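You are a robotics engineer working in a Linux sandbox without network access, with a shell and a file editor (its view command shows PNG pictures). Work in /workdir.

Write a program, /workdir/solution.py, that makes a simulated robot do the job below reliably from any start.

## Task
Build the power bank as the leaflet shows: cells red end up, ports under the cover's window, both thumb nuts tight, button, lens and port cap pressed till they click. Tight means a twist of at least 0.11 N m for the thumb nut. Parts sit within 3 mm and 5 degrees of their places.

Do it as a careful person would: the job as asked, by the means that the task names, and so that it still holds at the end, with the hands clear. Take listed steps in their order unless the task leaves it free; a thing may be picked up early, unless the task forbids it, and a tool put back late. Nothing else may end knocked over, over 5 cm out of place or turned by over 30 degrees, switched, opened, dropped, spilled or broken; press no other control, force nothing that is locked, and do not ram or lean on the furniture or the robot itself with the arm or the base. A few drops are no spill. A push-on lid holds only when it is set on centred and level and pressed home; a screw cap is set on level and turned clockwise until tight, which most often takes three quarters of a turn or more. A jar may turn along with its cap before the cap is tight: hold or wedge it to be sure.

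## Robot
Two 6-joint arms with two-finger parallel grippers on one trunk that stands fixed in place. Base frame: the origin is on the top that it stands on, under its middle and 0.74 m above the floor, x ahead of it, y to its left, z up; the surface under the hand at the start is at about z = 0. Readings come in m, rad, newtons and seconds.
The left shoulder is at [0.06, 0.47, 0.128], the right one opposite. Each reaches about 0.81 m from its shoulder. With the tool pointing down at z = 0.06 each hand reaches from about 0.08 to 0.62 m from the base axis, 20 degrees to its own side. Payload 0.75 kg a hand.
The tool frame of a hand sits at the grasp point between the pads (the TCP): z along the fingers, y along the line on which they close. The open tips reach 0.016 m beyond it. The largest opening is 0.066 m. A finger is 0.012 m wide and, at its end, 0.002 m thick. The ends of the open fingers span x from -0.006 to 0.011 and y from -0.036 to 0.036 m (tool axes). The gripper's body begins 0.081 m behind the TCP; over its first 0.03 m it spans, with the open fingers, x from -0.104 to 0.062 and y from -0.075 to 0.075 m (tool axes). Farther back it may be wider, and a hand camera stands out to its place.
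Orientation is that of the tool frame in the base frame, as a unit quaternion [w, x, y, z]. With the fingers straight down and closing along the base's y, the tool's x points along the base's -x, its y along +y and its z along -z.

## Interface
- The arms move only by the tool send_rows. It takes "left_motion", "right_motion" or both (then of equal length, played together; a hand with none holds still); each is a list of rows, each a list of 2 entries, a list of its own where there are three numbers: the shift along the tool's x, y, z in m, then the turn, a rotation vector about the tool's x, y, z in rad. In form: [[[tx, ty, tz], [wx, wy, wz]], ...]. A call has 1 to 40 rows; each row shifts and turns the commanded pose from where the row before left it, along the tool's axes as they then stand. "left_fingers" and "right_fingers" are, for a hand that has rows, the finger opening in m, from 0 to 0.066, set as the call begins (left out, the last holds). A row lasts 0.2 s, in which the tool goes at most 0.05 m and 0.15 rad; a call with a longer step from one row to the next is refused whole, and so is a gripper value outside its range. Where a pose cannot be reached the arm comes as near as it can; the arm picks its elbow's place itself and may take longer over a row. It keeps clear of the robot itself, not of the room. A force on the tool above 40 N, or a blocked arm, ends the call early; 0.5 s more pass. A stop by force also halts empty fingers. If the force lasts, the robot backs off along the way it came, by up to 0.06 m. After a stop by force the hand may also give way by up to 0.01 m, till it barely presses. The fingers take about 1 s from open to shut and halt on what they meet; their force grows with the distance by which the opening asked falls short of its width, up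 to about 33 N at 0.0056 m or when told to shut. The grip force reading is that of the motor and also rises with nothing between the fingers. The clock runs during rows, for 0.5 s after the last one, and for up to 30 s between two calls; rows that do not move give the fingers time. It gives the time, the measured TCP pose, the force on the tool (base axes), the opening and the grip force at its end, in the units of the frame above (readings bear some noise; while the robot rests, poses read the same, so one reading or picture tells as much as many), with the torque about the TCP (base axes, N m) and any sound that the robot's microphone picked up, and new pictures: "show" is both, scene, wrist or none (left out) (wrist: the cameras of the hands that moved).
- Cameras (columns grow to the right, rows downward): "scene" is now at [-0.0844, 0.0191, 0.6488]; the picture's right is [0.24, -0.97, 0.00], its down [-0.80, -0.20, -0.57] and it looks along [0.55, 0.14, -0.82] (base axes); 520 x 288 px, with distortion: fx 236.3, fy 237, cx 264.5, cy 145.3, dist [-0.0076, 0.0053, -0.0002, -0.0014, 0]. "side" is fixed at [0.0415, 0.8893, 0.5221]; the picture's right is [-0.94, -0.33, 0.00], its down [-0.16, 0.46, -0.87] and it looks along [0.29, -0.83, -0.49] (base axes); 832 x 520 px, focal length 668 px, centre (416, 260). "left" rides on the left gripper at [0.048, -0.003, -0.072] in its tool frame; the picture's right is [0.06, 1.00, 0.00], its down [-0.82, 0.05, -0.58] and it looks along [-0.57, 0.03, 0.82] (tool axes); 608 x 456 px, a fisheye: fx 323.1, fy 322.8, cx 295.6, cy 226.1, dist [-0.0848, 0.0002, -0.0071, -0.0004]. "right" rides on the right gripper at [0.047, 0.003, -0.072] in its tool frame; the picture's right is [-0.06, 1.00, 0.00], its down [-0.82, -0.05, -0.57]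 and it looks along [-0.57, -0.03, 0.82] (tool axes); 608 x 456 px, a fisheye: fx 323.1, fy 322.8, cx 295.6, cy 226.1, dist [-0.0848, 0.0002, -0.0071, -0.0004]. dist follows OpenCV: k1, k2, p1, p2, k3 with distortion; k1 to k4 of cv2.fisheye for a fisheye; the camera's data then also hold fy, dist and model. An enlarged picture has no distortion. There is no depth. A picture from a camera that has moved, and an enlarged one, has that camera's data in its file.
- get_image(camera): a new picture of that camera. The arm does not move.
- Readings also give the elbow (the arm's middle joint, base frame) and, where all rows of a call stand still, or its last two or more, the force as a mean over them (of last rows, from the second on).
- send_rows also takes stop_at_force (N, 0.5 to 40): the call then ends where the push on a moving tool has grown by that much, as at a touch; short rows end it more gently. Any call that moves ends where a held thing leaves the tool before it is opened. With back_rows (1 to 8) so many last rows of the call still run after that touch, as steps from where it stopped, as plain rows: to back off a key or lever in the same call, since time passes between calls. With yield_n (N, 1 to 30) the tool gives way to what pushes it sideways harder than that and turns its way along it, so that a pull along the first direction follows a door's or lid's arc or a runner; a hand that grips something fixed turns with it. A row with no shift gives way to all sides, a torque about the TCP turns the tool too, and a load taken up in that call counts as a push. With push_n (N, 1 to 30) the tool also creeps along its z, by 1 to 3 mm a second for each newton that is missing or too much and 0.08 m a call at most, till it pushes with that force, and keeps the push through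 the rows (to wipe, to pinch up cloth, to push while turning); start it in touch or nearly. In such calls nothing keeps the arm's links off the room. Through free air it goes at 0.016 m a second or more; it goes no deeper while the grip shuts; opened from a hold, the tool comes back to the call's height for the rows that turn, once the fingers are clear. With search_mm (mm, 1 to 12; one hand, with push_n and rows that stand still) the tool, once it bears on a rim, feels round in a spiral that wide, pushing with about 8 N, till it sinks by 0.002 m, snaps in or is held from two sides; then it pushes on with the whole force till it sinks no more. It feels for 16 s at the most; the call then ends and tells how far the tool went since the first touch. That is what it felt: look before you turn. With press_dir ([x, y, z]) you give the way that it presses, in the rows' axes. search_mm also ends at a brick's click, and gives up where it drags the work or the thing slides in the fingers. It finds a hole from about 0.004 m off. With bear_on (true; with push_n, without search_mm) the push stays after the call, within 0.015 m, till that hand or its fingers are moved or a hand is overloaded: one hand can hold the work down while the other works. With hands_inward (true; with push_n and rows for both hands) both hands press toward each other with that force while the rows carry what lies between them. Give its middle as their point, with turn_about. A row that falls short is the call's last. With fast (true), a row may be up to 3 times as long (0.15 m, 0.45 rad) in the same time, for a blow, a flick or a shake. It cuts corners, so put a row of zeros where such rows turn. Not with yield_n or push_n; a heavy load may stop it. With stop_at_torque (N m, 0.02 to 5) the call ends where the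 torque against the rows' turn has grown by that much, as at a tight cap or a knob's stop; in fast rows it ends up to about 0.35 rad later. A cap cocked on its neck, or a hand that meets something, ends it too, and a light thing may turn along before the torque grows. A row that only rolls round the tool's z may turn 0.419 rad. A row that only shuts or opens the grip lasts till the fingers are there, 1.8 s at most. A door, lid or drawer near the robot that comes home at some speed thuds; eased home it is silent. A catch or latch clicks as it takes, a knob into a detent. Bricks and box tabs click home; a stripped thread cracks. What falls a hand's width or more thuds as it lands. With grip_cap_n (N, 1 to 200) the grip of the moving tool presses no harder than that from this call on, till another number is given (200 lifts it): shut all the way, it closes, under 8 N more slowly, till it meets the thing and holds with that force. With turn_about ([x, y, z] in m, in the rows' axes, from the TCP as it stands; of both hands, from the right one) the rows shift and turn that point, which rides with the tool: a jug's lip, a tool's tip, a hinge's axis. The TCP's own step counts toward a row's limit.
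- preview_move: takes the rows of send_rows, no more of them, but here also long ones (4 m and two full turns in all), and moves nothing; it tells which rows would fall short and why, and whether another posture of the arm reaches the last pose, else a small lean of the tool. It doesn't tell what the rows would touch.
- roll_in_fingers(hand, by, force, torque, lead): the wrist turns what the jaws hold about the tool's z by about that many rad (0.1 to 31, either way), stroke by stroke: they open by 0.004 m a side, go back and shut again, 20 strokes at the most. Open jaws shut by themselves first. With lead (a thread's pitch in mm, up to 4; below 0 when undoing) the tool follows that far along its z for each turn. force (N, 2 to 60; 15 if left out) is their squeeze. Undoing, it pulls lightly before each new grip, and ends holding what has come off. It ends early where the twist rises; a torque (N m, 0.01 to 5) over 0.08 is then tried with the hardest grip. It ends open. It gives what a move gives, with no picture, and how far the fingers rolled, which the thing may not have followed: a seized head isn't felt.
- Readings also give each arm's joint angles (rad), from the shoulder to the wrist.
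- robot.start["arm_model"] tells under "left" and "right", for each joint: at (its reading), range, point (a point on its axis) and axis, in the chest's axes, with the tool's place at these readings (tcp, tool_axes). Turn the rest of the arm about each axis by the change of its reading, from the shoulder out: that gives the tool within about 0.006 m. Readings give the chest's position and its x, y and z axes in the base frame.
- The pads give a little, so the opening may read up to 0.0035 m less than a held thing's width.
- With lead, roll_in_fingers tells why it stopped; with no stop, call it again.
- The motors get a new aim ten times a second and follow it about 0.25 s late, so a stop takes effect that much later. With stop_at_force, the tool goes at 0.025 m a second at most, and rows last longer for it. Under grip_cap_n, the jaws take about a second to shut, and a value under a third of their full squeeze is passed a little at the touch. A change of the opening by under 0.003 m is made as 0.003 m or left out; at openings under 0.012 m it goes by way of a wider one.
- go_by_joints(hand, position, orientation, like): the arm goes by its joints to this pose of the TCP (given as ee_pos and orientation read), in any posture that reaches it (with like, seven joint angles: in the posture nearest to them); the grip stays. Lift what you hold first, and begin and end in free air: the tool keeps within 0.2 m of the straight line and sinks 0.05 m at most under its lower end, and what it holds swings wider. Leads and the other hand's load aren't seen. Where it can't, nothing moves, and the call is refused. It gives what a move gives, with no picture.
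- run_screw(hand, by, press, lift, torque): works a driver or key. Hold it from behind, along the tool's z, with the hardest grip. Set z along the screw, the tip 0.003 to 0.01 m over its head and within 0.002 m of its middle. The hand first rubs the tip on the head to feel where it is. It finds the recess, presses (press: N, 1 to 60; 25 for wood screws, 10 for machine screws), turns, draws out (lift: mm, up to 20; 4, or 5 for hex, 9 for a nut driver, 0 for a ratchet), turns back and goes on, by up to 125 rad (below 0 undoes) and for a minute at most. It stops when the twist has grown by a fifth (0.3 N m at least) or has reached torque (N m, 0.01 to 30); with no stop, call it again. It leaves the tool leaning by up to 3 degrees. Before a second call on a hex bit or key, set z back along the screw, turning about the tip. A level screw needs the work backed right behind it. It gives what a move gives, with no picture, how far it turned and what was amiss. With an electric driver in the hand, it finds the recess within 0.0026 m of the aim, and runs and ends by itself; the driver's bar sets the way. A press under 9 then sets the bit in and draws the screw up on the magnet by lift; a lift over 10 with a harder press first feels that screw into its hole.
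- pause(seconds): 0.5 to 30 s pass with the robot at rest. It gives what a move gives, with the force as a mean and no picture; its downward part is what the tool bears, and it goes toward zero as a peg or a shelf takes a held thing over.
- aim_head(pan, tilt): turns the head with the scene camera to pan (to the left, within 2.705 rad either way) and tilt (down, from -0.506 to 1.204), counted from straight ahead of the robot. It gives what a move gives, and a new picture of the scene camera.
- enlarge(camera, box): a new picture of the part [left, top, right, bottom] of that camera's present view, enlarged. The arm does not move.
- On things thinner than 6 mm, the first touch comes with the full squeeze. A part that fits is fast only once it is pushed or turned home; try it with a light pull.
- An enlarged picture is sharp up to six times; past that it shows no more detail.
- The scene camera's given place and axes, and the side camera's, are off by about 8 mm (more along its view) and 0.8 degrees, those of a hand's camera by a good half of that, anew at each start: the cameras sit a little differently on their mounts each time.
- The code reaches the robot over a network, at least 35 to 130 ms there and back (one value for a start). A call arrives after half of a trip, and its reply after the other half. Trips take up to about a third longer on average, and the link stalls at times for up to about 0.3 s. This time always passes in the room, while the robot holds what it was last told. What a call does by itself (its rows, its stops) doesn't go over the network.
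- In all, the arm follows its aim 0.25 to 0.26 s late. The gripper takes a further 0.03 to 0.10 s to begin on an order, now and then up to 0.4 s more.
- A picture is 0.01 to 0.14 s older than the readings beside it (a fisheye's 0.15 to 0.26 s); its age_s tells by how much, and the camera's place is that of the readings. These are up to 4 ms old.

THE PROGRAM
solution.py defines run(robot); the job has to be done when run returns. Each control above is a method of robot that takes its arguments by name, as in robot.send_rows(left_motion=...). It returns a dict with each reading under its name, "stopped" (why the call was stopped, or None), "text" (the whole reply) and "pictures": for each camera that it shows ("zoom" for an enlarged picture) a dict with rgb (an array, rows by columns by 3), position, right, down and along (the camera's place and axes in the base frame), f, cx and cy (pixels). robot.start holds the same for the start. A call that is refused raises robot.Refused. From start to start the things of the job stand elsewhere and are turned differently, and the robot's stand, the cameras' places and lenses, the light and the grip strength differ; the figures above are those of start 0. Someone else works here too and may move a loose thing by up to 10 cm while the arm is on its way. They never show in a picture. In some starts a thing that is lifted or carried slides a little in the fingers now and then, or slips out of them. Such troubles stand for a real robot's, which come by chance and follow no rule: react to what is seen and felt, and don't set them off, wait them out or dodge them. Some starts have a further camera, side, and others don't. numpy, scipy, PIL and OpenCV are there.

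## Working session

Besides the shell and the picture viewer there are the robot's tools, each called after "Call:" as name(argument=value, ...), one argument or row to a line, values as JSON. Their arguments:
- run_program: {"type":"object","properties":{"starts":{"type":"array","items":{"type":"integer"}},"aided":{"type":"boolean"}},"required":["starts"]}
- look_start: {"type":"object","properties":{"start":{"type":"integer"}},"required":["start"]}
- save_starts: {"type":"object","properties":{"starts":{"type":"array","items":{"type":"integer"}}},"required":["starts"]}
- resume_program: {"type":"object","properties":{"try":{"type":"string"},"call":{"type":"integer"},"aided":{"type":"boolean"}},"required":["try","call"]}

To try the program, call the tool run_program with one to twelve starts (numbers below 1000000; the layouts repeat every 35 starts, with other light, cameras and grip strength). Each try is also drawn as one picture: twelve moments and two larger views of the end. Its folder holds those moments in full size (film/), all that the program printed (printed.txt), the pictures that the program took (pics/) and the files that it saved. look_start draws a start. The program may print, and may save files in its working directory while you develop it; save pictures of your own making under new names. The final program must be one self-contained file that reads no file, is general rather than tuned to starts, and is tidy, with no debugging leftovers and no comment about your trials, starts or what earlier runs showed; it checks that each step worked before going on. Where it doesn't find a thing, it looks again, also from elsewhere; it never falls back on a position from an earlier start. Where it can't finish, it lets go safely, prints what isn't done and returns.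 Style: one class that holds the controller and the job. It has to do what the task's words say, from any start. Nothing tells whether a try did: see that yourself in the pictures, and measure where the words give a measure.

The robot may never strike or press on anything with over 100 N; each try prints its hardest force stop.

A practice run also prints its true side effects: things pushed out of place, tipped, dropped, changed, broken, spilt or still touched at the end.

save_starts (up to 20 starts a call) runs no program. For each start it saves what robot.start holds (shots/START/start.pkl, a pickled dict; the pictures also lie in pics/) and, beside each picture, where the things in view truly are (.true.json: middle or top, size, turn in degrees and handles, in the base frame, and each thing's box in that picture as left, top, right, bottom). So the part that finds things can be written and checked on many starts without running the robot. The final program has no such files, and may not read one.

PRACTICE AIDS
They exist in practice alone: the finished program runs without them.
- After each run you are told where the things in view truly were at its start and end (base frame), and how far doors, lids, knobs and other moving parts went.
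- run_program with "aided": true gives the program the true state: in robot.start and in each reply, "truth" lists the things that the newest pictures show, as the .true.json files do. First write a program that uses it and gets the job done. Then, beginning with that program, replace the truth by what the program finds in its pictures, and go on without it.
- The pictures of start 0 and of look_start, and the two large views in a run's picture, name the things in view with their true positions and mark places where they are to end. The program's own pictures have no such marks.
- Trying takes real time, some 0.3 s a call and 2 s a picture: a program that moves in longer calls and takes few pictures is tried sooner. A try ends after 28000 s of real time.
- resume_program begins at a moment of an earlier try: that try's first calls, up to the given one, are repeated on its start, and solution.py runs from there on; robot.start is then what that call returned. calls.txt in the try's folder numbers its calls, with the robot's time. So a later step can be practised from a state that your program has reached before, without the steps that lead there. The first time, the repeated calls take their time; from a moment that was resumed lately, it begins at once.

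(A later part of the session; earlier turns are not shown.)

```bash
cd /workdir; cat src/c_ctl.py src/d_find.py
```

```text
# ---------------------------------------------------------------- the job

# An arm's calibration: joint offsets, the place and turn of its foot, those of its camera's mount.
CALIBRATION_SPREAD = np.r_[[0.008] * 3, [0.04] * 3, [0.012, 0.012, 0.005], [0.008, 0.008, 0.015],
                           [0.004] * 3, [0.008] * 3]
VIEW_NOISE = np.r_[[0.13 * MM] * 3, [0.0005] * 3]
TRAVEL = 0.19                                     # a tool height above everything on the mat
# Tool poses that show each hand camera the mat: the place, then yaw, lean and tip in degrees.
CALIBRATION_POSES = {
    "left": (((0.31, 0.14, 0.21), 0, -12, 0), ((0.29, 0.15, 0.19), -45, 0, 0), ((0.308, 0.17, 0.17), -90, 0, 0),
             ((0.29, 0.20, 0.18), -90, 25, 0), ((0.30, 0.06, 0.17), -90, 5, 0), ((0.308, 0.10, 0.18), -90, -25, 0),
             ((0.22, 0.14, 0.18), -90, 0, 25), ((0.37, 0.16, 0.18), -90, 0, -25), ((0.30, 0.28, 0.18), -90, -8, 0),
             ((0.308, 0.18, 0.18), 60, -8, 0), ((0.33, 0.27, 0.21), 0, -15, 0)),
    "right": (((0.30, -0.05, 0.20), 0, -12, 0), ((0.26, -0.07, 0.17), 45, 0, 0), ((0.26, -0.11, 0.16), 90, 15, 0),
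              ((0.26, -0.03, 0.16), 90, -15, 0), ((0.32, -0.06, 0.16), 90, 0, 22), ((0.19, -0.05, 0.16), 70, 0, -22),
              ((0.22, -0.05, 0.14), 10, 10, 0))}
# Rounds of looks over the table: the arm, the tool's place, its yaw and its leans.
SWEEPS = ([("left", (0.32, y, 0.2), 0, (-24, -4, 16)) for y in (0.48, 0.29, 0.09)]
          + [("right", (0.32, -0.12, 0.2), 0, (-24, -4, 16))],
          [("left", (x, y, 0.21), -90, (-20, 15))
           for x, y in ((0.39, 0.2), (0.39, 0.45), (0.22, 0.5), (0.19, 0.25), (0.27, 0.05))]
          + [("right", (x, -0.12, 0.2), 90, (-20, 15)) for x in (0.2, 0.38)])
OVERVIEWS = (((-0.005, 0, 0.16), 0, 24), ((0, 0.01, 0.17), -90, 5))      # of the stack: from the base plate, yaw, lean
PARK = (0.33, 0.42, 0.24)                         # from the robot's base, to the arm's own side
# Offsets at which a part is lowered again if it does not go in.
SEEK = np.array([(0, 0), (0, 0), (1, 0), (-1, 0), (0, 1), (0, -1)]) * 1.2 * MM
# How a part may have slid in the fingers, and by how many degrees it may have swung.
SLIDES = MM * np.array([(0, 0, -3), (0, 0, -6), (0, 0, -9), (3, 0, -2), (-3, 0, -2),
                        (0, 3, -2), (0, -3, -2), (0, 0, 3)])
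SWINGS = (4, 9, 15, 21, 27, 33, 39, 45)
SHAKE = np.outer((11, -9, 7, -5, 3, 0), (0, 0, 0, 1, 1, 1)) / 1000                 # leaves the wrist amid its friction
STIRS = (0.01, 0.018, 0.026)                      # rad, by which the wrist circles a part that rests on its guide
STROKE = (2.7, -2.3)                              # the last joint's angles between which it turns a nut
STIFFNESS = 260                                   # N m/rad, of shoulder and elbow
PUSHES = ((14, 21, 27, 32, 42), (21, 32, 50), (26, 55))      # N, for the first, second and third try
CASE_SQUEEZE = 15                                 # N, across its thin walls
TIGHT = 0.11                                      # N m
ROOMY = 1 * MM                                    # the rating of a grip that is good enough
LEVEL = 8 * DEG                                   # the tilt up to which a part stays as it is put down
NEXT_TO = 0.13                                    # how near a part may be to be in the way of another
GAPE, RELEASE = 5 * MM, 3 * MM                    # how far each finger stands off a part before and after a grip
NARROW = 2.5 * MM                                 # and before a grip in a tight place


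class Unfinished(Exception):
    """A step that could not be done."""


class Mishap(Exception):
    """Something went wrong that another try can put right."""


class PowerBankBuilder:
    """Calibrates the arms, then fetches and fits the parts in the leaflet's order."""

    def __init__(self, robot):
        self.robot = robot
        self.left, self.right = self.arms = [
            SimpleNamespace(name=name, side=side, foot=np.eye(4), mount=None, calibration=np.zeros(18), sightings=[],
                            q=None, aim=None, way=np.zeros(6), trim=np.zeros((2, 6)), adrift=False, unanchored=0,
                            rested=True, width=OPEN, plan=None, held=None, grip_width=0.0, barred=[])
            for name, side in (("left", 1), ("right", -1))]
        self.parts, self.fitted, self.base, self.clicks = [], [], frame(BASE), 0
        self.leaflet = frame((MAT_HIGH[0] + 0.015, 0, 0))      # till it is measured, as near as it could stand
        self.read(robot.start)
        for arm in self.arms:
            arm.mount = inverse(forward(arm.side, arm.q)) @ given_pose(self.picture(arm.name))
            self.lose_aim(arm)

    # ---- readings and moves

    def read(self, reply):
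        """Takes in a reply. The joint angles are refined by the finer reading of the tool's pose."""
        for arm in self.arms:
            q = np.delete(reply[arm.name + "_joint angles"], 2)
            told = frame(reply[arm.name + "_ee_pos"])
            told[:3, :3] = Rotation.from_quat(np.roll(reply[arm.name + "_orientation"], -1)).as_matrix()
            pose, slope = slopes(lambda joints: forward(arm.side, joints), q)
            weighted = slope.T * np.r_[[1e8] * 3, [1e6] * 3]
            arm.q = q + np.linalg.solve(weighted @ slope + 2e6 * np.eye(6), weighted @ gap(pose, told))
            arm.width = reply[arm.name + "_grip_width"]
        self.clicks += any(word in str(reply.get("heard")) for word in ("snap", "click"))
        return reply

    def tool(self, arm, q=None, calibration=None):
        """The tool's true pose on the mat."""
        c = arm.calibration if calibration is None else calibration
        return frame(c[6:9], c[9:12]) @ arm.foot @ forward(arm.side, (arm.q if q is None else q) + c[:6])

    def mount(self, arm, calibration=None):
        """The camera's true pose on the tool."""
        c = arm.calibration if calibration is None else calibration
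        return frame(c[12:15], c[15:]) @ arm.mount

    def joints(self, arm, pose):
        """The joint readings at which the tool truly has this pose."""
        c = arm.calibration
        return joints_for(arm.side, inverse(frame(c[6:9], c[9:12]) @ arm.foot) @ pose) - c[:6]

    def reaches(self, arm, pose):
        """Whether the joints allow a pose, with the elbow well bent and the arm clear of the trunk."""
        q = self.joints(arm, pose)
        wrist, *hand = carried(inverse(arm.foot) @ pose, [(0, 0, -HAND), (-0.1, 0, -0.1), (0.06, 0, -0.1)])
        from_trunk = np.hypot(*np.r_[hand, np.linspace(wrist, SHOULDER * (1, arm.side, 1), 12)].T[:2])
        within_limits = np.all(q > JOINT_LOW) and np.all(q < JOINT_HIGH)
        return bool(within_limits and q[2] + arm.calibration[2] > 0.4 and from_trunk.min() > 0.105)

    def send(self, arm, aims, fingers=None, **options):
        """Runs the arm through these joint aims, one row each."""
        rows, pose = [], forward(arm.side, arm.aim)
        for aim in aims:
            target = forward(arm.side, aim)
            change = step(pose, target)
            turn = 0.41 if np.abs(change[:5]).max() < 1e-9 else 0.145
            count = int(max(np.linalg.norm(change[:3]) / 0.048, np.linalg.norm(change[3:]) / turn)) + 1
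            stops = [between(pose, target, part / count) for part in range(count + 1)]
            rows += [step(a, b).round(9).reshape(2, 3).tolist() for a, b in zip(stops, stops[1:])]
            pose, arm.aim = target, aim
        if fingers is not None:
            options[arm.name + "_fingers"] = float(fingers) if fingers < OPEN - LEAST_CHANGE else OPEN
        arm.rested, arm.unanchored = False, arm.unanchored + 1
        for first in range(0, len(rows), 40):
            reply = self.read(self.robot.send_rows(**{arm.name + "_motion": rows[first:first + 40]}, **options))
            if reply["stopped"] or "out of reach" in reply["text"]:
                self.lose_aim(arm)
                break
        if arm.held is not None and (arm.width < 0.5 * arm.grip_width or "left the tool" in str(reply["stopped"])):
            arm.held = None
            raise Mishap("it slipped out of the fingers")
        return reply

    def lose_aim(self, arm):
        """After a move that the robot steered itself, its aim is known only to be near the tool."""
        arm.aim, arm.way, arm.adrift = arm.q.copy(), np.zeros(6), True

    def lag(self, arm, q):
        """How far the aim has to lead the joints: by their friction and load, and by what earlier moves missed."""
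        return friction_lag(arm.side, q, arm.way) + arm.trim[0] + arm.way * arm.trim[1]

    def follow(self, arm, path, free=True, **options):
        """Runs the arm through these joint angles, aiming ahead of them by what friction holds back."""
        aims, last = [], arm.q
        for q in path:
            moved = np.abs(q - last) > 0.0015
            arm.way = np.where(moved, np.sign(q - last), arm.way)
            last = np.where(moved, q, last)
            aims.append(q + self.lag(arm, q))
        moved = np.abs(path[-1] - arm.q) > 0.01
        reply = self.send(arm, aims, **options)
        if free and not arm.adrift and not reply["stopped"]:
            arm.trim += np.array([np.ones(6), arm.way]) * moved * np.clip(path[-1] - arm.q, -0.006, 0.006) * 0.08
        return reply

    def move(self, arm, *poses, pace=0.04, **options):
        """Moves the tool in straight lines through the poses, by pace a row, and eases into the last."""
        path, start = [], self.tool(arm)
        for pose in poses:
            change = gap(start, pose)
            swing = np.abs(self.joints(arm, pose) - self.joints(arm, start)).max()
            count = int(max(np.linalg.norm(change[:3]) / pace, max(swing, np.linalg.norm(change[3:])) / 0.13)) + 1
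            parts = np.arange(1, count + 1) / count
            if pose is poses[-1] and np.linalg.norm(change[:3]) / count > 0.012:
                parts = np.r_[parts[:-1], 1 - 0.3 / count, 1]
            path += [self.joints(arm, self.blend(arm, start, pose, part)) for part in parts]
            start = pose
        return self.follow(arm, path, **options)

    def blend(self, arm, start, end, part):
        """A pose on the way; the wrist turns the way round that its joints allow."""
        first, last = self.joints(arm, start), self.joints(arm, end)
        if np.abs(last - first)[3:].max() < 0.5:
            return between(start, end, part)
        pose = self.tool(arm, first + part * (last - first))
        pose[:3, 3] = start[:3, 3] + part * (end[:3, 3] - start[:3, 3])
        return self.within_reach(arm, pose)

    def anchor(self, arm):
        """In free air, makes the robot's aim a known one again; it creeps a little with every call."""
        aim = arm.q + self.lag(arm, arm.q)
        pose = forward(arm.side, aim)
        try:
            self.read(self.robot.go_by_joints(
                hand=arm.name, position=pose[:3, 3].tolist(), like=np.insert(arm.q, 2, 0).tolist(),
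                orientation=np.roll(Rotation.from_matrix(pose[:3, :3]).as_quat(), 1).tolist()))
            arm.aim, arm.adrift, arm.unanchored = aim, False, 0
        except self.robot.Refused:
            pass

    # ---- pictures

    def picture(self, camera, box=None):
        if box is None:
            return self.robot.get_image(camera=camera)["pictures"][camera]
        return self.robot.enlarge(camera=camera, box=[int(side) for side in box])["pictures"]["zoom"]

    def look(self, arm, box=None):
        """A view of the hand's camera once the arm is at rest, with the fingers masked out."""
        if not arm.rested:
            self.read(self.robot.pause(seconds=0.5))
            arm.rested = True
        mount = self.mount(arm)
        holding = arm.held is not None
        fingers = [carried(inverse(mount), corners) for corners in finger_points(arm.width + holding * 1.5 * MM)]
        view = make_view(self.picture(arm.name, box), self.tool(arm) @ mount, fingers)
        view.any_step = 0.5 * holding
        return view

    def close_look(self, arm, wide, points):
        """An enlarged view of the points."""
        spots = pixels(wide, points)
        size = np.array(wide.clear.shape[::-1])
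        side = np.clip(np.ptp(spots, axis=0).max() + 24, 104, size[1])
        corner = np.clip((spots.min(0) + spots.max(0) - side) / 2, 0, size - side)
        view = self.look(arm, np.r_[corner, corner + side])
        view.centre += 0.5 * view.focal / wide.focal
        return view

    # ---- calibration

    def find_mat(self):
        """Places the mat roughly from the head camera, by its blue and its orange plate."""
        picture = self.picture("scene")
        view, grain, low = make_view(picture, given_pose(picture)), 4 * MM, np.array([-0.05, -0.6])
        colours, shown = mosaic([view], grid(low, (0.75, 0.9), grain, MAT_TOP))
        red, green, blue = np.moveaxis(colours / (colours.sum(2, keepdims=True) + 30), 2, 0)
        evidence = np.where(blue - np.maximum(green, red + 0.06) > 0.04, 1.0, -0.6 * (colours.sum(2) > 170)) * shown
        size = np.round((MAT_HIGH - MAT_LOW) / grain).astype(int)
        best = (0, None)
        for yaw in np.arange(-20, 21, 2) * DEG:
            template = np.zeros(size + 50, np.float32)
            corners = carried(frame(turn=(0, 0, yaw)), [(x, y, 0) for x, y in ((1, 1), (1, -1), (-1, -1), (-1, 1))]
                              * np.r_[size / 2, 0])[:, :2] + (size + 49) / 2
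            cv2.fillConvexPoly(template, np.round(corners[:, ::-1]).astype(np.int32), 1)
            score = cv2.matchTemplate(evidence.astype(np.float32), template, cv2.TM_CCORR) / template.sum()
            if score.max() > best[0]:
                middle = low + (np.array(np.unravel_index(score.argmax(), score.shape)) + (size + 49) / 2) * grain
                best = score.max(), frame((*middle, 0), (0, 0, yaw)) @ frame((*(MAT_LOW + MAT_HIGH) / -2, 0))
        if best[0] < 0.15:
            return False
        guesses = [fit([view], mat_edges, pose, (0.02, 0.02, 0.001, 0.002, 0.002, 0.05), 8 * MM)
                   for pose in scan(view, mat_edges, [best[1]], 0.03)]
        mat = max(guesses, key=lambda guess: guess.share).pose
        for arm in self.arms:
            arm.foot = inverse(frame((*mat[:2, 3], 0), (0, 0, yaw_of(mat))))
        return True

    def solve_calibration(self, arm):
        """Fits the arm's calibration to all its sightings of the mat and gives its covariance."""
        for _ in range(2):
            information = np.diag(CALIBRATION_SPREAD ** -2)
            pull = -information @ arm.calibration
            for q, camera, weight in arm.sightings:
                pose, slope = slopes(lambda c: self.tool(arm, q, c) @ self.mount(arm, c), arm.calibration)
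                miss = gap(pose, camera)
                weight = weight / (1 + miss @ weight @ miss / 30) if len(arm.sightings) > 3 else weight
                information += slope.T @ weight @ slope
                pull += slope.T @ weight @ miss
            arm.calibration = arm.calibration + np.linalg.solve(information, pull)
        return np.linalg.inv(information)

    def sight_mat(self, arm, covariance):
        """Measures the camera's pose against the mat and adds it to the arm's sightings, if the fit is good."""
        view = self.look(arm)
        slope = slopes(lambda c: self.tool(arm, None, c) @ self.mount(arm, c), arm.calibration)[1]
        spread = np.sqrt(np.diag(slope @ covariance @ slope.T)) + VIEW_NOISE
        doubt = 2 * (spread[:3].max() + 0.25 * spread[3:].max())
        pivot = frame((*view.pose[:2, 3], 0))
        starts = [pivot]

        def model(eye):
            return placed(inverse(pivot), mat_edges(eye + pivot[:3, 3]))

        if doubt > 5 * MM:
            turns = [pivot @ frame(turn=(0, 0, yaw)) for yaw in np.array((0, -1.2, 1.2)) * spread[5]]
            starts = scan(view, model, turns, min(doubt, 0.045), 6)
        fits = [fit([view], model, start, (0.02,) * 3 + (0.06,) * 3, min(doubt + 2 * MM, 7 * MM)) for start in starts]
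        found = max(fits, key=lambda guess: guess.share * guess.count, default=None)
        if found is None or found.share < 0.5:
            return False
        camera = pivot @ inverse(found.pose) @ view.pose
        lever = np.eye(6)
        lever[:3, 3:] = np.cross(camera[:3, 3] - pivot[:3, 3], np.eye(3))
        scatter = lever @ np.linalg.inv(found.information + np.eye(6)) @ lever.T + np.diag(VIEW_NOISE ** 2)
        arm.sightings.append((arm.q, camera, np.linalg.inv(scatter)))
        return True

    def within_reach(self, arm, pose):
        """The pose, drawn toward the shoulder as far as needed."""
        toward = carried(arm.foot, SHOULDER * (1, arm.side, 1))[:2] - pose[:2, 3]
        for part in np.arange(0, 0.5, 0.01):
            if self.reaches(arm, shifted(pose, *(toward * part))):
                break
        return shifted(pose, *(toward * part))

    def park(self, arm):
        """Takes the hand up and to its own side."""
        pose = arm.foot @ tool_pose(np.multiply(PARK, (1, arm.side, 1)), 0)
        if np.linalg.norm(gap(self.tool(arm), pose)[:2]) > 0.05:
            self.hop(arm, pose)

    def column(self, arm, pose, height):
        """Poses that rise from a pose to a height, as straight up as the arm's reach allows."""
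        rise = height - pose[2, 3]
        count = int(rise / 0.05) + 1 if rise > 0.01 else 0
        poses = [self.within_reach(arm, shifted(pose, z=rise * (index + 1) / count)) for index in range(count)]
        return poses[-1:] if count and np.allclose(poses[-1][:2, 3], pose[:2, 3]) else poses

    def hop(self, arm, pose, height=TRAVEL, **options):
        """Goes to a pose by way of a safe height."""
        if arm.adrift or arm.unanchored > 25:
            rise = self.column(arm, self.tool(arm), height)
            if rise:
                self.move(arm, *rise)
            self.anchor(arm)
        up, down = self.column(arm, self.tool(arm), height), self.column(arm, pose, height)[::-1]
        return self.move(arm, *up, *down, pose, **options)

    def travel(self, arm, pose, height=TRAVEL, **options):
        """The same, with the other arm out of the way."""
        self.park(self.left if arm is self.right else self.right)
        return self.hop(arm, pose, height, **options)

    def calibrate(self, arm):
        """Shows the camera the mat from all sides."""
        covariance = np.diag(CALIBRATION_SPREAD ** 2)
        for place, *angles in CALIBRATION_POSES[arm.name] * 2:
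            if len(arm.sightings) == len(CALIBRATION_POSES[arm.name]):
                break
            self.travel(arm, self.within_reach(arm, tool_pose(place, *np.radians(angles))), height=0.14)
            if self.sight_mat(arm, covariance):
                covariance = self.solve_calibration(arm)
        if len(arm.sightings) < 5:
            raise Unfinished(f"the {arm.name} hand's camera does not find the mat")

    # ---- finding the parts

    def obstacles(self, near=None, without=()):
        """Points on all that stands on the table, or on what is near a pose."""
        points = np.vstack([FIXTURES] + [carried(arm.foot, ARM_FOOT + SHOULDER * (1, arm.side, 0)) for arm in self.arms]
                           + [carried(part.pose, part.kind.skin) for part in self.parts + self.fitted
                              if not any(part is other for other in without)])
        return points if near is None else points[np.linalg.norm(points[:, :2] - near[:2, 3], axis=1) < 0.16]

    def missing(self, kind):
        """How many parts of a kind are still to be found."""
        return sum(stage.kind is kind for stage in STAGES) - sum(part.kind is kind for part in self.parts + self.fitted)

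    def sweep(self, looks):
        """The views of one round of looks."""
        views = []
        for name, place, yaw, leans in looks:
            arm = getattr(self, name)
            for lean in leans:
                self.travel(arm, self.within_reach(arm, tool_pose(place, yaw * DEG, lean * DEG)), fingers=OPEN)
                views.append(self.look(arm))
        return views

    def take_bearings(self, views):
        """Follows the mat, should that have been pushed, and measures where the leaflet stands."""
        mat = fit(views, border_edges, np.eye(4), (0.01, 0.01, 1e-4, 1e-4, 1e-4, 0.03), 10 * MM)
        corners = np.c_[(MAT_LOW, MAT_HIGH), (0, 0)]
        self.note("mat", 1000 * (carried(mat.pose, corners) - corners).ravel(), round(mat.share, 2))
        if mat.share > 0.5 and np.abs(carried(mat.pose, corners) - corners).max() > 1.5 * MM:
            for arm in self.arms:
                arm.foot = inverse(mat.pose) @ arm.foot
            for view in views:
                view.pose = inverse(mat.pose) @ view.pose
        feet = [fit(views, leaflet_edges, frame((x, 0.15, 0)), (0.01, 1e-4, 1e-4, 1e-4, 1e-4, 0.05), 10 * MM)
                for x in np.arange(0.5, 0.56, 0.01)]
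        foot = max(feet, key=lambda guess: guess.share)
        if foot.share > 0.6:
            self.leaflet = foot.pose

    def survey(self, sweeps):
        """Finds the loose parts afresh. What is found is masked out before smaller things are sought."""
        views = [view for looks in sweeps for view in self.sweep(looks)]
        self.take_bearings(views)
        floor = grid((0.08, -0.28), (0.55, 0.61), 1.5 * MM)
        floor[..., 2] = floor_under(floor)
        conceal(views, carried(self.base, skin(rectangle(0.03, 0.062), 0, 0)))
        for part in self.fitted:
            conceal(views, carried(part.pose, part.kind.skin))
        known, self.parts = [part for part in self.parts if part.sure], []
        for kind, rests, hue, closely in SOUGHT:
            for pose in candidates(views, kind, rests, hue, floor, self.missing(kind)):
                if self.missing(kind) and not any(same_place(part, kind, pose, 0.01) for part in self.parts):
                    if closely:
                        unmoved = [part for part in known if part.kind is kind and same_place(part, kind, pose, 0.003)]
                        part = unmoved[0] if unmoved else self.examine(kind, pose)
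                    else:
                        spread = (0.003, 0.003, 0.004, 0.02, 0.02, 0.05)
                        part = loose_part(kind, fit(views, kind.edges, pose, spread, 2.5 * MM))
                    if part and self.missing(part.kind):
                        self.parts.append(part)
                        conceal(views, carried(part.pose, part.kind.skin))
        self.note("survey", "; ".join("%s %.0f %.0f %.0f y%.0f t%.0f" % (p.kind.name, *1000 * middle_of(p.kind, p.pose), yaw_of(p.pose) / DEG, tilt_of(p.pose) / DEG) for p in self.parts))

    def viewpoints(self, middle, headings):
        """Rated poses of either hand that show its camera a place, with nothing in between."""
        points = self.obstacles(frame(middle))
        others = points[np.linalg.norm(points - middle, axis=1) > 0.016]
        others = others[others[:, 2] > middle[2] + 0.008]
        for arm in self.arms:
            for heading in headings:
                for distance in (0.18, 0.24):
                    pose = tool_pose((0, 0, 0), heading, -4 * DEG)
                    sight = (pose @ arm.mount)[:3, :3] @ (0, 0.12, 1)
                    pose[:3, 3] = middle - distance * sight - (pose @ arm.mount)[:3, 3]
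                    room = self.room(arm, pose, OPEN, 0, points)
                    clear = np.linalg.norm(np.cross(others - middle, sight), axis=1).min(initial=0.014)
                    if room > 2 * MM:
                        rating = room + clear - 0.02 * distance
                        yield SimpleNamespace(arm=arm, pose=pose, heading=heading, rating=rating)

    def examine(self, kind, pose):
        """Looks at a small or fallen part closely from two sides, and gives it as it truly lies, if it is there."""
        middle, views = middle_of(kind, pose), []
        first = np.arctan2(pose[1, 2], pose[0, 2])
        options = list(self.viewpoints(middle, first + np.arange(0, 2 * np.pi, np.pi / 4)))
        pairs = [(a.rating + b.rating + 0.002 * abs(np.cos(a.heading - first)), a, b) for a in options for b in options
                 if a.arm is b.arm and 1 < (a.heading - b.heading) % (2 * np.pi) < 2.5]
        bounds = middle + (kind.half[1] + kind.height / 2) * AROUND
        for option in max(pairs, key=lambda pair: pair[0], default=())[1:]:
            self.travel(option.arm, option.pose, fingers=OPEN)
            views.append(self.close_look(option.arm, self.look(option.arm), bounds))
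        return identify(views, kind, pose, self.note) if views else None
```

```bash
cd /workdir; cat src/e_plan.py
```

```text
    # ---- planning the grips

    def room(self, arm, pose, width, gape, obstacles):
        """Rates a pose of the hand by the room that it has, and by how easy it is for the arm."""
        if pose[2, 2] > -0.4 or not self.reaches(arm, pose) or not self.reaches(arm, shifted(pose, z=0.04)):
            return -1.0
        if any(np.all(np.abs(gap(pose, other)) < np.repeat((8 * MM, 6 * DEG), 3)) for other in arm.barred):
            return -1.0
        widest = min(width + 2 * gape, OPEN)
        corners = carried(pose, np.vstack([*finger_points(widest), HAND_CORNERS]))
        q = self.joints(arm, pose) + arm.calibration[:6]
        room = min(3 * (corners[:, 2] - floor_under(corners)).min(), before_leaflet(self.leaflet, corners).min(),
                   0.03 * (q[2] - 0.7), 0.5 * foot_clearance(arm.side, q - arm.calibration[:6], widest))
        room = hand_distance(carried(inverse(pose), obstacles), width, widest).min(initial=room)
        strain = 0.3 * abs(q[5]) + abs(q[3]) + 3 * max(0.7 - q[4], 0) + 3 * min(np.arccos(-pose[2, 2]), 0.5)
        return min(room, 0.004 + 0.1 * min(room, 0.012)) - 0.0005 * strain

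    def best_turn(self, arm, kind, pose, grip, gape, obstacles, askew=False):
        """Of the poses that look like this one, that in which the grip has most room, and its rating.
        Askew allows one finger to be a little higher than the other on a round part."""
        turns = [(abs(each[2, 0]) * kind.round, each) for each in pose @ kind.alike]
        rated = [(self.room(arm, each @ grip.pose, grip.width, gape, obstacles) - 4 * MM * slant, each)
                 for slant, each in turns if slant < (0.3 if askew else 0.12)]
        return max(rated, key=lambda entry: entry[0], default=(-1.0, pose))

    def endings(self, part, arms, grips, goals):
        """For each arm and grip, the best of the rated goals at which to let the part go."""
        goals = sorted(goals, key=lambda goal: -goal[0])
        goals = [(worth, pose, self.obstacles(pose, [part])) for worth, pose in goals]
        endings = []
        for arm in arms:
            for grip in grips:
                ending = SimpleNamespace(arm=arm, part=part, grip=grip, rating=-0.02, end=None, stage=None)
                for worth, pose, obstacles in goals:
                    if worth > ending.rating:
                        room, end = self.best_turn(arm, part.kind, pose, grip, RELEASE, obstacles)
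                        room -= 1.2 * MM * (floor_under(pose[:3, 3]) == 0)
                        if min(room, worth) > ending.rating:
                            ending.rating, ending.end = min(room, worth), end
                endings.append(ending)
        return [ending for ending in endings if ending.end is not None]

    def best_plan(self, part, pose, endings, without=()):
        """The best of the endings for a part that is taken up at this pose. Where it lies now, it may be cramped."""
        obstacles, best, now = self.obstacles(pose, [part, *without]), SimpleNamespace(rating=-1.0), pose is part.pose
        for ending in sorted(endings, key=lambda ending: -ending.rating):
            for gape in (GAPE, NARROW)[:1 + now]:
                cost = ending.grip.cost + 0.4 * (GAPE - gape)
                if ending.rating + 0.6 * MM - cost < best.rating:
                    break
                room, start = self.best_turn(ending.arm, part.kind, pose, ending.grip, gape, obstacles, askew=now)
                rating = min(room, ending.rating) + 0.1 * max(room, ending.rating) - cost
                if rating > best.rating:
                    best = SimpleNamespace(**{**vars(ending), "rating": rating, "start": start, "gape": gape})
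                if not -0.02 < room < 0:
                    break
        return best

    def free_spots(self, part, shunned=None):
        """Places where a part can stand well clear of all else, the mat's first, and not next to a shunned part."""
        places = grid((0.13, -0.11), (0.45, 0.56), 0.01).reshape(-1, 3)
        if shunned:
            away = np.linalg.norm((places - middle_of(shunned.kind, shunned.pose))[:, :2], axis=1)
            places = places[away > NEXT_TO + 0.005]
        places[:, 2] = floor_under(places)
        clear = KDTree(np.vstack([self.obstacles(without=[part]), LETTERING])[:, :2]).query(places[:, :2])[0]
        size = np.linalg.norm(part.kind.half) if not part.kind.round else max(part.kind.half[0], part.kind.height / 2)
        clear[np.all(np.abs(places - BASE)[:, :2] < (0.04, 0.072), axis=1)] = 0
        worth = np.minimum(clear - size, 0.04) + 3 * places[:, 2] - 0.02 * np.linalg.norm(places - BASE, axis=1)
        spots = []
        for index in np.argsort(-worth):
            if clear[index] > size + 6 * MM and all(np.linalg.norm(places[index] - spot) > 0.055 for spot in spots):
                spots.append(places[index])
        return spots[:22]

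    def seatings(self, part, stage):
        """The endings at a stage's seat. The best one counts as roomy, since no other seat will do."""
        grips = [SCREWING] if part.kind is NUT else [grip for grip in part.kind.grips if grip.width == part.kind.width]
        endings = self.endings(part, [self.left], grips, [(1.0, shifted(self.base @ stage.seat, z=stage.drop))])
        bonus = max([4 * MM - max(ending.rating for ending in endings), 0]) if endings else 0
        for ending in endings:
            ending.stage, ending.rating = stage, ending.rating + bonus
        return endings

    def routes(self, part, stage, shunned=None):
        """Gives the endings of ever longer ways to the seat: straight there, by way of a free spot where the part
        is stood up, and by way of one more spot where it can be taken better."""
        kind, upright = part.kind, tilt_of(part.pose) < FALLEN
        endings = self.seatings(part, stage)
        yield endings
        spots = self.free_spots(part, shunned)
        if upright or not kind.round:
            stands = [shifted(resting(kind, yaw), *spot) for spot in spots for yaw in range(0, 360 // kind.turns, 30)]
            goals = [(self.best_plan(part, pose, endings).rating, pose) for pose in stands]
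            if kind is CAGE and not upright:      # it is left on an edge, from which it falls upright
                edges = on_its_side(kind, 30, (0, 180))
                goals = [(worth, pose @ edge) for worth, pose in goals for edge in edges]
            yield self.endings(part, self.arms, grips_for(kind, part.pose), goals)
            if kind in FLAT and tilt_of(part.pose) > LEVEL:
                slant, grips = aslant(kind, part.pose)
                yield self.endings(part, self.arms, grips, [(worth, pose @ slant) for worth, pose in goals])
            return
        worths = [self.best_plan(part, shifted(resting(kind, 0), *spot), endings).rating for spot in spots]
        stands = standing(kind) if kind is CELL else toppled(kind, 14)
        goals = [(worth, shifted(stand, *spot)) for worth, spot in zip(worths, spots) for stand in stands]
        endings = self.endings(part, self.arms, turning_grips(kind, (30, 40, 50, 58)), goals)
        yield endings
        lying = [shifted(rest, *spot) for spot in spots for rest in toppled(kind)]
        endings = sorted(endings, key=lambda ending: -ending.rating)[:12]
        goals = [(self.best_plan(part, pose, endings).rating, pose) for pose in lying]
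        grips = turning_grips(kind, (45, 60, 75, 82, 90, 98, 105, 120, 135, 148), anywhere=True)
        yield self.endings(part, self.arms, grips, goals)

    def plan(self, stage, mishaps):
        """The next move toward a stage: of a part of its kind, or of one that is in the way.
        After mishaps a closer squeeze has to do, in which a finger may have to wedge the part aside."""
        parts = [part for part in self.parts if part.kind is stage.kind]
        parts = [part for part in parts if same_place(part, stage.kind, self.base @ stage.seat, 0.02)] or parts
        best = SimpleNamespace(rating=-1.0)
        for level in zip_longest(*(self.routes(part, stage) for part in parts), fillvalue=[]):
            plans = [self.best_plan(part, part.pose, endings) for part, endings in zip(parts, level)]
            self.note("  level", [round(1000 * plan.rating, 1) for plan in plans])
            best = max([best] + plans, key=lambda plan: plan.rating)
            if best.rating > ROOMY:
                return best
        clearing = self.clearing(parts[0])
        if clearing.rating > max(best.rating, 0):
            return clearing
        if best.rating < -(5 + 2 * mishaps) * MM:
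            raise Mishap("there is no room for the fingers")
        return best

    def refuge(self, arm):
        """Where to leave the held part: where it was, or in the open if it is a cell, which might not stay up."""
        part, hold = arm.plan.part, SimpleNamespace(pose=inverse(arm.held), width=arm.plan.grip.width)
        if part.kind is not CELL:
            return arm.plan.start
        rests = [(0.005, rest) for rest in standing(CELL)] + [(0.001, rest) for rest in toppled(CELL)]
        goals = [(worth, shifted(rest, *spot)) for spot in self.free_spots(part) for worth, rest in rests]
        return next((ending.end for ending in self.endings(part, [arm], [hold], goals)), arm.plan.start)

    def ease(self, part, pose, without=()):
        """How well a part could be taken up at a pose, wherever it were to go."""
        anywhere = [SimpleNamespace(arm=arm, grip=grip, rating=0.01)
                    for arm in self.arms for grip in grips_for(part.kind, pose)]
        return self.best_plan(part, pose, anywhere, without).rating

    def clearing(self, part):
        """A move that takes away the neighbour which is most in the way of a part."""
        near = [other for other in self.parts if other is not part and same_place(other, part.kind, part.pose, NEXT_TO)]
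        gains = [self.ease(part, part.pose, [other]) for other in near]
        if max(gains, default=-1) < self.ease(part, part.pose) + 0.3 * MM:
            return SimpleNamespace(rating=-1.0)
        other = near[np.argmax(gains)]
        routes = list(self.routes(other, next(stage for stage in STAGES if stage.kind is other.kind), part))
        return self.best_plan(other, other.pose, routes[-1])
```

```bash
cd /workdir; cat src/f_hand.py
```

```text
    # ---- fine moves

    def line_up(self, arm, pose, point, above=0.0, length=0.0, tolerance=0.55 * MM):
        """Stops the tool so that the shoulder alone, in lowering it by above, brings its point onto that of the pose.

        The heavy joints stick and slip, so the wrist takes out what they miss. Length is how far
        from the point a turn about the vertical matters. Tells whether the tool got near.
        """
        goal = self.joints(arm, pose)
        slope = slopes(lambda q: self.tool(arm, q) @ frame(point), goal)[1]
        slope *= np.array([1, 1, 1, 0.02, 0.02, length + 0.005])[:, None]
        lift = np.eye(6)[1] * above / slope[2, 1]
        self.follow(arm, [(arm.q + goal + lift) / 2] + [goal + lift] * 2)
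        change = np.zeros(6)
        for attempt in range(8):
            self.nudge(arm, change, shake=True)
            off = arm.q - goal
            off[1] -= slope[2] @ off / slope[2, 1]
            miss = np.linalg.norm((slope @ off)[[0, 1, 5]])
            height = slope[2] @ (arm.q - goal) - above
            self.note("line", attempt, 1000 * (slope @ off)[[0, 1, 5]], round(1000 * height, 1))
            if miss < tolerance * (1 + 0.1 * attempt) and abs(height) < max(MM, min(0.4 * above, 4 * MM)):
                return True
            change, fine = np.zeros(6), [1, 3, 4, 5][:3 + (length > 0)]
            change[fine] = np.linalg.lstsq(slope[:, fine], slope @ (goal + lift - arm.q), rcond=None)[0]
            tilt = np.linalg.norm(slope[3:5] @ (goal + lift - arm.q - change)) / 0.02
            change[1] *= abs(height) > max(0.7 * MM, min(0.3 * above, 3 * MM))
            if tilt > 0.018 + 0.004 * attempt:
                change = goal + lift - arm.q
        return miss < 2.5 * MM

    def nudge(self, arm, change, rows=2, shake=False):
        """Turns some joints a little and lets the others rest. One that creeps shows that the aim is off."""
        heavy, wrist = np.array([0, 1, 1, 0, 0, 0], bool), SHAKE[0] > 0
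        turned = (np.abs(change) > 0.0007) | wrist
        start, before = arm.q, self.lag(arm, arm.q)
        arm.way = np.where(turned, np.sign(change), arm.way * ~heavy) * ~wrist
        aim = self.lag(arm, start) + np.where(heavy, start, arm.aim - before)
        offsets = SHAKE if shake else np.zeros((rows + 1, 6))
        progress = np.minimum(np.arange(1, len(offsets) + 1) / rows, 1)
        self.send(arm, aim + np.outer(progress, change * turned) + offsets)
        self.note("   nudge", 1000 * change, 1000 * (arm.q - start))
        crept = (arm.q - start) * (heavy & ~turned & shake)
        arm.aim = arm.aim + 1.5 * crept * (np.abs(crept) > 0.002)

    def lower(self, arm, depth):
        """Lowers the tool by the shoulder alone."""
        slope = slopes(lambda q: self.tool(arm, q), arm.q)[1]
        self.nudge(arm, -np.eye(6)[1] * depth / slope[2, 1], 2 + int(depth / (4 * MM)))

    def stir(self, arm, radius):
        """Circles the tool by the wrist, out to a radius and back, while the shoulder keeps its push."""
        angles = np.linspace(0, 4 * np.pi, 17)
        spiral = radius * np.minimum(1.5 * np.sin(angles / 4), 1)[:, None] * np.c_[np.cos(angles), np.sin(angles)]
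        self.send(arm, arm.aim + spiral[1:] @ np.eye(6)[3:5])

    def lift(self, arm, height, pace=0.008, way=UP):
        self.move(arm, self.within_reach(arm, shifted(self.tool(arm), *height * way)), pace=pace, free=False)

    def fingers(self, arm, opening, **options):
        return self.send(arm, [arm.aim], opening, **options)

    # ---- taking and leaving

    def pick(self, plan):
        """Measures the part once more, takes it and lifts it."""
        arm, part, kind, width = plan.arm, plan.part, plan.part.kind, plan.grip.width
        arm.plan, part.sure, opening = plan, False, min(width + 2 * plan.gape, OPEN)
        by_wall = kind is CASE and tilt_of(plan.start) > 45 * DEG
        back = plan.start[:3, 2] if by_wall else UP
        self.travel(arm, shifted(plan.start @ plan.grip.pose, *0.03 * back), fingers=opening)
        wide, spread = self.look(arm), (0.004, 0.004, 0.0003, 0.004, 0.004, 0.08)
        rough = fit([wide], kind.edges, plan.start, spread, 3 * MM)
        view = self.close_look(arm, wide, carried(rough.pose, kind.skin))
        found = fit([view], kind.edges, rough.pose, spread, 1 * MM)
        self.note("measure", kind.name, 1000 * gap(plan.start, found.pose), round(rough.share, 2), round(found.share, 2))
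        self.fits.append((self.robot.n, kind.name, found.pose, view.pose))
        if max(rough.share, found.share) < 0.45:
            raise Mishap("it is no longer where it was seen")
        plan.start = part.pose = found.pose
        pose = part.pose @ plan.grip.pose
        near, tolerance = shifted(pose, *0.022 * by_wall * back), 0.55 * MM if opening < width + 2 * GAPE else 1 * MM
        if not self.line_up(arm, near, PAD, 0.018 * (not by_wall), tolerance=tolerance):
            arm.barred.append(pose)
            raise Mishap("the hand does not get over it")
        if by_wall:
            self.move(arm, pose, pace=0.005)
        else:
            self.lower(arm, self.tool(arm)[2, 3] - pose[2, 3])
        self.note("at grip", 1000 * step(pose, self.tool(arm)))
        self.fingers(arm, 0, grip_cap_n=CASE_SQUEEZE if kind is CASE and not by_wall else 200)
        self.note("shut", arm.width, 1000 * step(pose, self.tool(arm)))
        if not width - 4 * MM < arm.width < width + 2 * MM:
            arm.barred.append(pose)
            raise Mishap("the fingers did not close on it")
        off = carried(inverse(self.tool(arm)) @ pose, PAD) - PAD
        arm.held, arm.grip_width = shifted(inverse(plan.grip.pose), off[0], 0, off[2]), arm.width
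        self.lift(arm, 0.025)

    def measure_held(self, arm, wide):
        """Measures how the part lies in the fingers, in which it may have slid or swung."""
        kind, tool = arm.plan.part.kind, self.tool(arm)
        pose, spread = tool @ arm.held, (0.001, 0.001, 0.001, 0.02, 0.02, 0.02)
        points = carried(pose, kind.skin)
        view = self.close_look(arm, wide, np.vstack([points, points - 0.008 * UP]))
        start, best = pose, fit([wide, view], kind.edges, pose, spread, 1.5 * MM)
        swings = [tool @ frame(PAD, (0, way * angle * DEG, 0)) @ frame(-PAD) @ arm.held
                  for angle in SWINGS for way in (1, -1)]
        for guess in [shifted(pose, *slide) for slide in SLIDES] + swings:
            other = fit([wide, view], kind.edges, guess, spread, 2 * MM)
            if other.share > best.share + 0.06 and other.lead > best.lead:
                start, best = other.pose, other
        found = fit([view], kind.edges, start, spread, 1.5 * MM)
        self.note("held", kind.name, 1000 * gap(pose, found.pose), round(found.share, 2), "from plan", 1000 * step(inverse(arm.plan.grip.pose), inverse(tool) @ found.pose))
        self.fits.append((self.robot.n, kind.name, found.pose, view.pose))
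        if found.share > 0.45:
            arm.held = inverse(tool) @ found.pose
        return found.share > 0.45

    def safe_height(self, arm):
        """The tool's height at which the held part passes over the rods."""
        lowest = carried(self.tool(arm) @ arm.held, arm.plan.part.kind.skin)[:, 2].min()
        return max(ROD_TOP + 0.025 + self.tool(arm)[2, 3] - lowest, 0.17 + 0.05 * (self.tool(arm)[2, 2] > -0.9))

    def set_down(self, arm, place):
        """Leaves the held part at a place on the table."""
        self.travel(arm, shifted(place @ inverse(arm.held), z=0.025), self.safe_height(arm))
        self.measure_held(arm, self.look(arm))
        pose = place @ inverse(arm.held)
        if not self.line_up(arm, pose, arm.held[:3, 3], 0.016, tolerance=1.2 * MM):
            arm.barred.append(pose)
            raise Mishap("the hand does not get to a free place")
        self.lower(arm, self.tool(arm)[2, 3] - pose[2, 3] + 0.5 * MM)
        self.note("set", 1000 * gap(place, self.tool(arm) @ arm.held), arm.force)
        self.release(arm)

    def release(self, arm):
        """Opens the fingers a little and draws them up along the part's faces."""
        part, across = arm.plan.part, self.tool(arm)[:3, 1]
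        part.pose, arm.held = settled(part.kind, self.tool(arm) @ arm.held), None
        self.fingers(arm, arm.plan.grip.width + 2 * RELEASE)
        upward = UP - across[2] * across * (abs(across[2]) > 0.5)
        self.lift(arm, 0.03, 0.012, upward / np.linalg.norm(upward))
        arm.plan = None

    # ---- fitting

    def measure_stack(self, view, guide):
        """Takes the stack's pose from a guide, if that shows well; the stack has some play."""
        def model(eye):
            edges = guide(eye)
            for stage in STAGES[:len(self.fitted)]:
                if stage.kind in SNAPPING:
                    beside = np.linalg.norm(edges[:, :2] - stage.seat[:2, 3], axis=1) > stage.kind.half[0]
                    edges = np.vstack([edges[beside], placed(stage.seat, stage.kind.edges(eye - stage.seat[:3, 3]))])
            return edges

        for part in self.fitted:
            if part.kind is NUT:
                conceal([view], carried(part.pose, NUT.skin * 1.1))
        found = fit([view], model, self.base, (0.001, 0.001, 0.0001, 1e-4, 1e-4, 0.012), 2.5 * MM)
        self.note("stack", 1000 * step(frame(BASE), found.pose), round(found.share, 2), found.count)
        self.fits.append((self.robot.n, ([s.guide for s in STAGES] + [guide]).index(guide), found.pose, view.pose))
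        return found.pose if found.share > 0.65 and found.count > 15 else self.base

    def measure_guide(self, arm, guide, wide):
        """The same, from a close look past the held part."""
        edges = placed(self.base, guide(carried(inverse(self.base), wide.pose[:3, 3])))
        view = self.close_look(arm, wide, edges[:, :3])
        conceal([view], carried(self.tool(arm) @ arm.held, arm.plan.part.kind.skin * 1.05))
        return self.measure_stack(view, guide)

    def off_seat(self, arm, seat):
        """How far the held part is to the side of a seat, and how far above it."""
        off = gap(seat, self.tool(arm) @ arm.held)
        return np.hypot(*off[:2]), off[2]

    def overlook(self, arm, stage, seat):
        """The tool's pose over a seat from which the camera sees the guide beside the held part."""
        pose = shifted(seat, z=stage.entry + max(0.02, stage.crowd + 0.012)) @ inverse(arm.held)
        return shifted(pose, *(-pose[:2, 0] * stage.kind.half[0] * (stage.kind.round and stage.kind is not CELL)))

    def aim_at(self, arm, stage, seat, aside):
        """Measures the held part and its guide, lines them up, and gives the seat's measured pose."""
        kind, wide = stage.kind, self.look(arm)
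        if not self.measure_held(arm, wide):
            raise Mishap("it has shifted in the fingers")
        if stage.guide:
            seat = self.measure_guide(arm, stage.guide, wide) @ inverse(self.base) @ seat
        mouth, point = shifted(seat, *aside, stage.entry) @ inverse(arm.held), arm.held[:3, 3]
        if stage.crowd:
            self.line_up(arm, shifted(mouth, z=stage.crowd), point, 0.006, tolerance=1 * MM)
        self.line_up(arm, mouth, point, 0.005, kind.half[1] * (not kind.round))
        return seat

    def insert(self, arm, stage, planned):
        """Lowers the held part onto its seat."""
        clicks = self.clicks
        self.travel(arm, self.overlook(arm, stage, planned), self.safe_height(arm))
        for aside in SEEK:
            seat = self.aim_at(arm, stage, planned, aside)
            mouth, end = shifted(seat, z=stage.entry), shifted(seat, z=stage.drop)
            self.lower(arm, self.off_seat(arm, mouth)[1] + 0.007)
            self.note("in", 1000 * gap(mouth, self.tool(arm) @ arm.held), arm.force)
            for radius in STIRS * (stage.kind is not CELL):      # a cell would swing in the fingers
                if self.off_seat(arm, mouth)[1] > -3.5 * MM and self.clicks == clicks:
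                    self.stir(arm, radius)
                    self.note("stir", 1000 * gap(mouth, self.tool(arm) @ arm.held), arm.force)
            side, height = self.off_seat(arm, mouth)
            if self.clicks > clicks and stage.kind in SNAPPING:
                return
            if side < 3 * MM and height < -stage.bite:
                if self.off_seat(arm, end)[1] > 2.5 * MM:
                    self.move(arm, end @ inverse(arm.held), pace=0.006, free=False)
                self.note("down", 1000 * gap(end, self.tool(arm) @ arm.held), arm.force, arm.width)
                side, height = self.off_seat(arm, end)
                if side < 4 * MM and height < 3 * MM:
                    return
            self.note("JAM")
            self.lift(arm, 0.01 + stage.crowd - self.off_seat(arm, mouth)[1])
            self.move(arm, self.overlook(arm, stage, planned))
        raise Mishap("it does not go in")

    def roll(self, arm, angle, pace=0.14, **options):
        """Turns the last joint alone to an angle (a lower one is clockwise), and gives the twist that it then bears."""
        count = int(abs(angle - arm.aim[5]) / pace) + 1
        reply = self.send(arm, np.linspace(arm.aim, np.r_[arm.aim[:5], angle], count + 1)[1:], **options)
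        self.note("roll %.2f" % arm.q[5], 1000 * self.tool(arm)[:3, 3], arm.force, reply[arm.name + "_ft_torque"], arm.width)
        return reply[arm.name + "_ft_torque"][2], reply["stopped"]

    def screw(self, arm, seat):
        """Runs a nut down stroke by stroke, nips it up in small steps, and tells whether its twist showed it tight."""
        pose, idle, tight = shifted(seat, z=1 * MM) @ SCREWING.pose, [0.04], False
        pose = self.tool(arm, np.r_[self.joints(arm, pose)[:5], STROKE[0]])
        self.travel(arm, shifted(pose, z=0.03), height=0.16, fingers=NUT.width + 2 * RELEASE)
        self.line_up(arm, pose, PAD * UP, 0.018)
        self.lower(arm, self.tool(arm)[2, 3] - pose[2, 3])
        for _ in range(12):
            if np.linalg.norm(gap(pose, self.tool(arm))[:3]) > 1.5 * MM:
                self.line_up(arm, pose, PAD * UP, tolerance=0.9 * MM)
            self.nudge(arm, np.zeros(6))
            self.fingers(arm, 0, grip_cap_n=200)
            if abs(arm.width - NUT.width) > 3 * MM:
                break
            twist, stopped = self.roll(arm, STROKE[1], stop_at_torque=0.08)
            if stopped:
                twists = [self.roll(arm, arm.aim[5] - 0.06)[0] for _ in range(3)]
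                while len(twists) < 8 and np.mean(twists[-3:]) < np.median(idle) + 1.5 * TIGHT:
                    twists.append(self.roll(arm, arm.aim[5] - 0.06)[0])
                tight = np.mean(twists[-3:]) > np.median(idle) + TIGHT
                break
            idle.append(twist)
            self.fingers(arm, NUT.width + 2 * RELEASE)
            self.roll(arm, STROKE[0], pace=0.4)
        self.fingers(arm, NUT.width + 2 * RELEASE)
        self.lift(arm, 0.03, 0.012)
        return tight

    def press(self, arm, kind, place, pushes):
        """Presses on a part with the shut fingers, ever harder till it clicks."""
        pose, clicks = place @ grip(0.0, kind.height, 0, pad=TIP).pose, self.clicks
        self.travel(arm, shifted(pose, z=0.025), height=0.16, fingers=0, grip_cap_n=200)
        self.line_up(arm, pose, TIP, 0.008)
        self.lower(arm, self.tool(arm)[2, 3] - pose[2, 3] + 2 * MM)
        touching = arm.aim
        self.note("touch", 1000 * gap(pose, self.tool(arm)), arm.force)
        yielding = -slopes(lambda q: self.tool(arm, q) @ frame(-HAND * UP), arm.q)[1][2] / STIFFNESS
        for force in pushes:
            if self.clicks == clicks and not arm.adrift:
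                self.send(arm, np.linspace(arm.aim, touching + force * yielding, 3)[1:])
                self.note("push", force, 1000 * gap(pose, self.tool(arm)), arm.force)
        if not arm.adrift:
            self.send(arm, np.linspace(arm.aim, touching, 4)[1:])
        self.lift(arm, 0.03, 0.012)

    def inspect(self, stage):
        """Looks at the stack from above and gives the pose of the part that was put on."""
        arm, kind, spread = self.left, stage.kind, (0.001, 0.001, 0.002, 0.02, 0.02, 0.02)
        for place, yaw, lean in OVERVIEWS:
            self.travel(arm, tool_pose(BASE + place, yaw * DEG, lean * DEG), height=0.16, fingers=OPEN)
            bounds = carried(self.base, skin(rectangle(0.03, 0.06), 0.04, 0.11, 0.05))
            view, seat = self.close_look(arm, self.look(arm), bounds), self.base @ stage.seat
            fits = [fit([view], kind.edges, shifted(seat, z=height), spread, 2.5 * MM) for height in (0, 0.005, 0.01)]
            found = max(fits, key=lambda guess: guess.share)
            self.fits.append((self.robot.n, kind.name, found.pose, view.pose))
            covered = any(part.kind is COVER for part in self.fitted) or kind is COVER
            view.any_step = 0.0 if covered else 0.5
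            self.base = self.measure_stack(view, cover_guide if covered else rod_edges)
            self.note("inspect", kind.name, 1000 * gap(self.base @ stage.seat, found.pose), round(found.share, 2))
            if found.share > 0.5:
                return found.pose
        raise Mishap("it is not on its seat")

    def secure(self, part, stage, clicks):
        """Tightens or presses a part that is put on, where it needs that, and tells whether it is then in its place."""
        arm, kind, tight = self.left, part.kind, False
        for attempt in range(4):
            part.pose = self.inspect(stage)
            seat = self.base @ stage.seat
            off, upright = gap(seat, part.pose), shifted(seat, *gap(seat, part.pose)[:3])
            if np.hypot(*off[:2]) > 2.5 * MM or tilt_of(part.pose) > 4.5 * DEG:
                return False
            if kind is NUT and not tight:
                tight = attempt < 3 and self.screw(arm, shifted(seat, *off[:2]))
            elif kind in SNAPPING and self.clicks == clicks:
                if attempt < 3:
                    self.press(arm, kind, upright, PUSHES[attempt])
            else:
                return off[2] < 3 * MM
        raise Unfinished(f"the {kind.name} does not " + ("get tight" if kind is NUT else "click"))

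    # ---- the job

    def carry_out(self, plan):
        """Makes one planned move and tells whether it fitted the part."""
        arm, part, stage = plan.arm, plan.part, plan.stage
        self.note("PLAN", arm.name, part.kind.name, "fit" if stage else "shift", round(plan.rating * 1000, 1), "alpha %.0f" % (180 - tilt_of(plan.grip.pose) / DEG), 1000 * plan.start[:3, 3], 1000 * plan.end[:3, 3], "tilts %.0f %.0f" % (180 - tilt_of(plan.start @ plan.grip.pose) / DEG, 180 - tilt_of(plan.end @ plan.grip.pose) / DEG))
        level = tilt_of(part.pose) < LEVEL
        self.pick(plan)
        if stage is None:
            self.set_down(arm, plan.end)
            if not level:
                self.parts = [other for other in self.parts if other is not part]
                self.parts += filter(None, [self.examine(part.kind, part.pose)])
            return False
        clicks = self.clicks
        self.insert(arm, stage, shifted(plan.end, z=-stage.drop))
        self.release(arm)
        return self.accept(part, stage, clicks)

    def accept(self, part, stage, clicks):
        """Counts a part as fitted if it can be secured in its place."""
        if not self.secure(part, stage, clicks):
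            self.note("JAM: not in place")
            return False
        self.parts = [other for other in self.parts if other is not part]
        self.fitted.append(part)
        return True

    def fell_into_place(self, stage):
        """Looks for a missing part on its seat, and tells whether it could be fitted there."""
        with suppress(Mishap):
            self.parts.append(SimpleNamespace(kind=stage.kind, pose=self.inspect(stage), sure=False))
            return self.accept(self.parts[-1], stage, self.clicks)
        return False

    def let_go(self):
        """Puts back what a hand still holds, and lifts the hand clear."""
        for arm in self.arms:
            for _ in range(2):
                if arm.held is not None:
                    with suppress(Mishap):
                        self.set_down(arm, self.refuge(arm))
            if arm.plan:
                arm.held = None
                self.fingers(arm, arm.plan.grip.width + 2 * arm.plan.gape)
                self.lift(arm, 0.03)
                arm.plan = None

    def complete(self, stage):
        """Does one step of the leaflet. After a mishap it looks for the parts again, then also from other sides."""
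        mishaps = []
        for _ in range(12):
            try:
                if self.missing(stage.kind) and self.fell_into_place(stage):
                    return
                if not any(part.kind is stage.kind for part in self.parts):
                    raise Mishap("it is not to be seen")
                if self.carry_out(self.plan(stage, len(mishaps))):
                    return
            except Mishap as mishap:
                self.note("MISHAP", mishap)
                print(f"{stage.kind.name}: {mishap}")
                mishaps.append(mishap)
                self.let_go()
                if len(mishaps) == 5:
                    break
                self.survey(SWEEPS[:len(mishaps)])
        raise Unfinished(f"{stage.kind.name}: {mishaps[-1] if mishaps else 'the hand cannot take it'}")

    def prepare(self):
        """Finds the mat, calibrates the arms on it and finds the parts."""
        for pan, tilt in ((0.25, 0.96), (0.5, 0.9), (0.0, 0.9)):
            self.read(self.robot.aim_head(pan=pan, tilt=tilt))
            if self.find_mat():
                break
            for arm in self.arms:
                self.park(arm)
        else:
            raise Unfinished("the kit's mat is not to be seen")
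        for arm in self.arms[::-1]:
            self.calibrate(arm)
        self.survey(SWEEPS[:1])
        if any(self.missing(stage.kind) for stage in STAGES):
            self.survey(SWEEPS)

    def build(self):
        """Does the whole job, or as much of it as it can, and takes the hands clear."""
        try:
            self.prepare()
            for stage in STAGES:
                self.complete(stage)
            print("The power bank is built.")
        except (Unfinished, Mishap, self.robot.Refused) as trouble:
            print(f"Stopped: {trouble}. Not fitted:", ", ".join(stage.kind.name for stage in STAGES[len(self.fitted):]))
            self.let_go()
        for arm in self.arms:
            self.park(arm)


def run(robot):
    PowerBankBuilder(robot).build()
```

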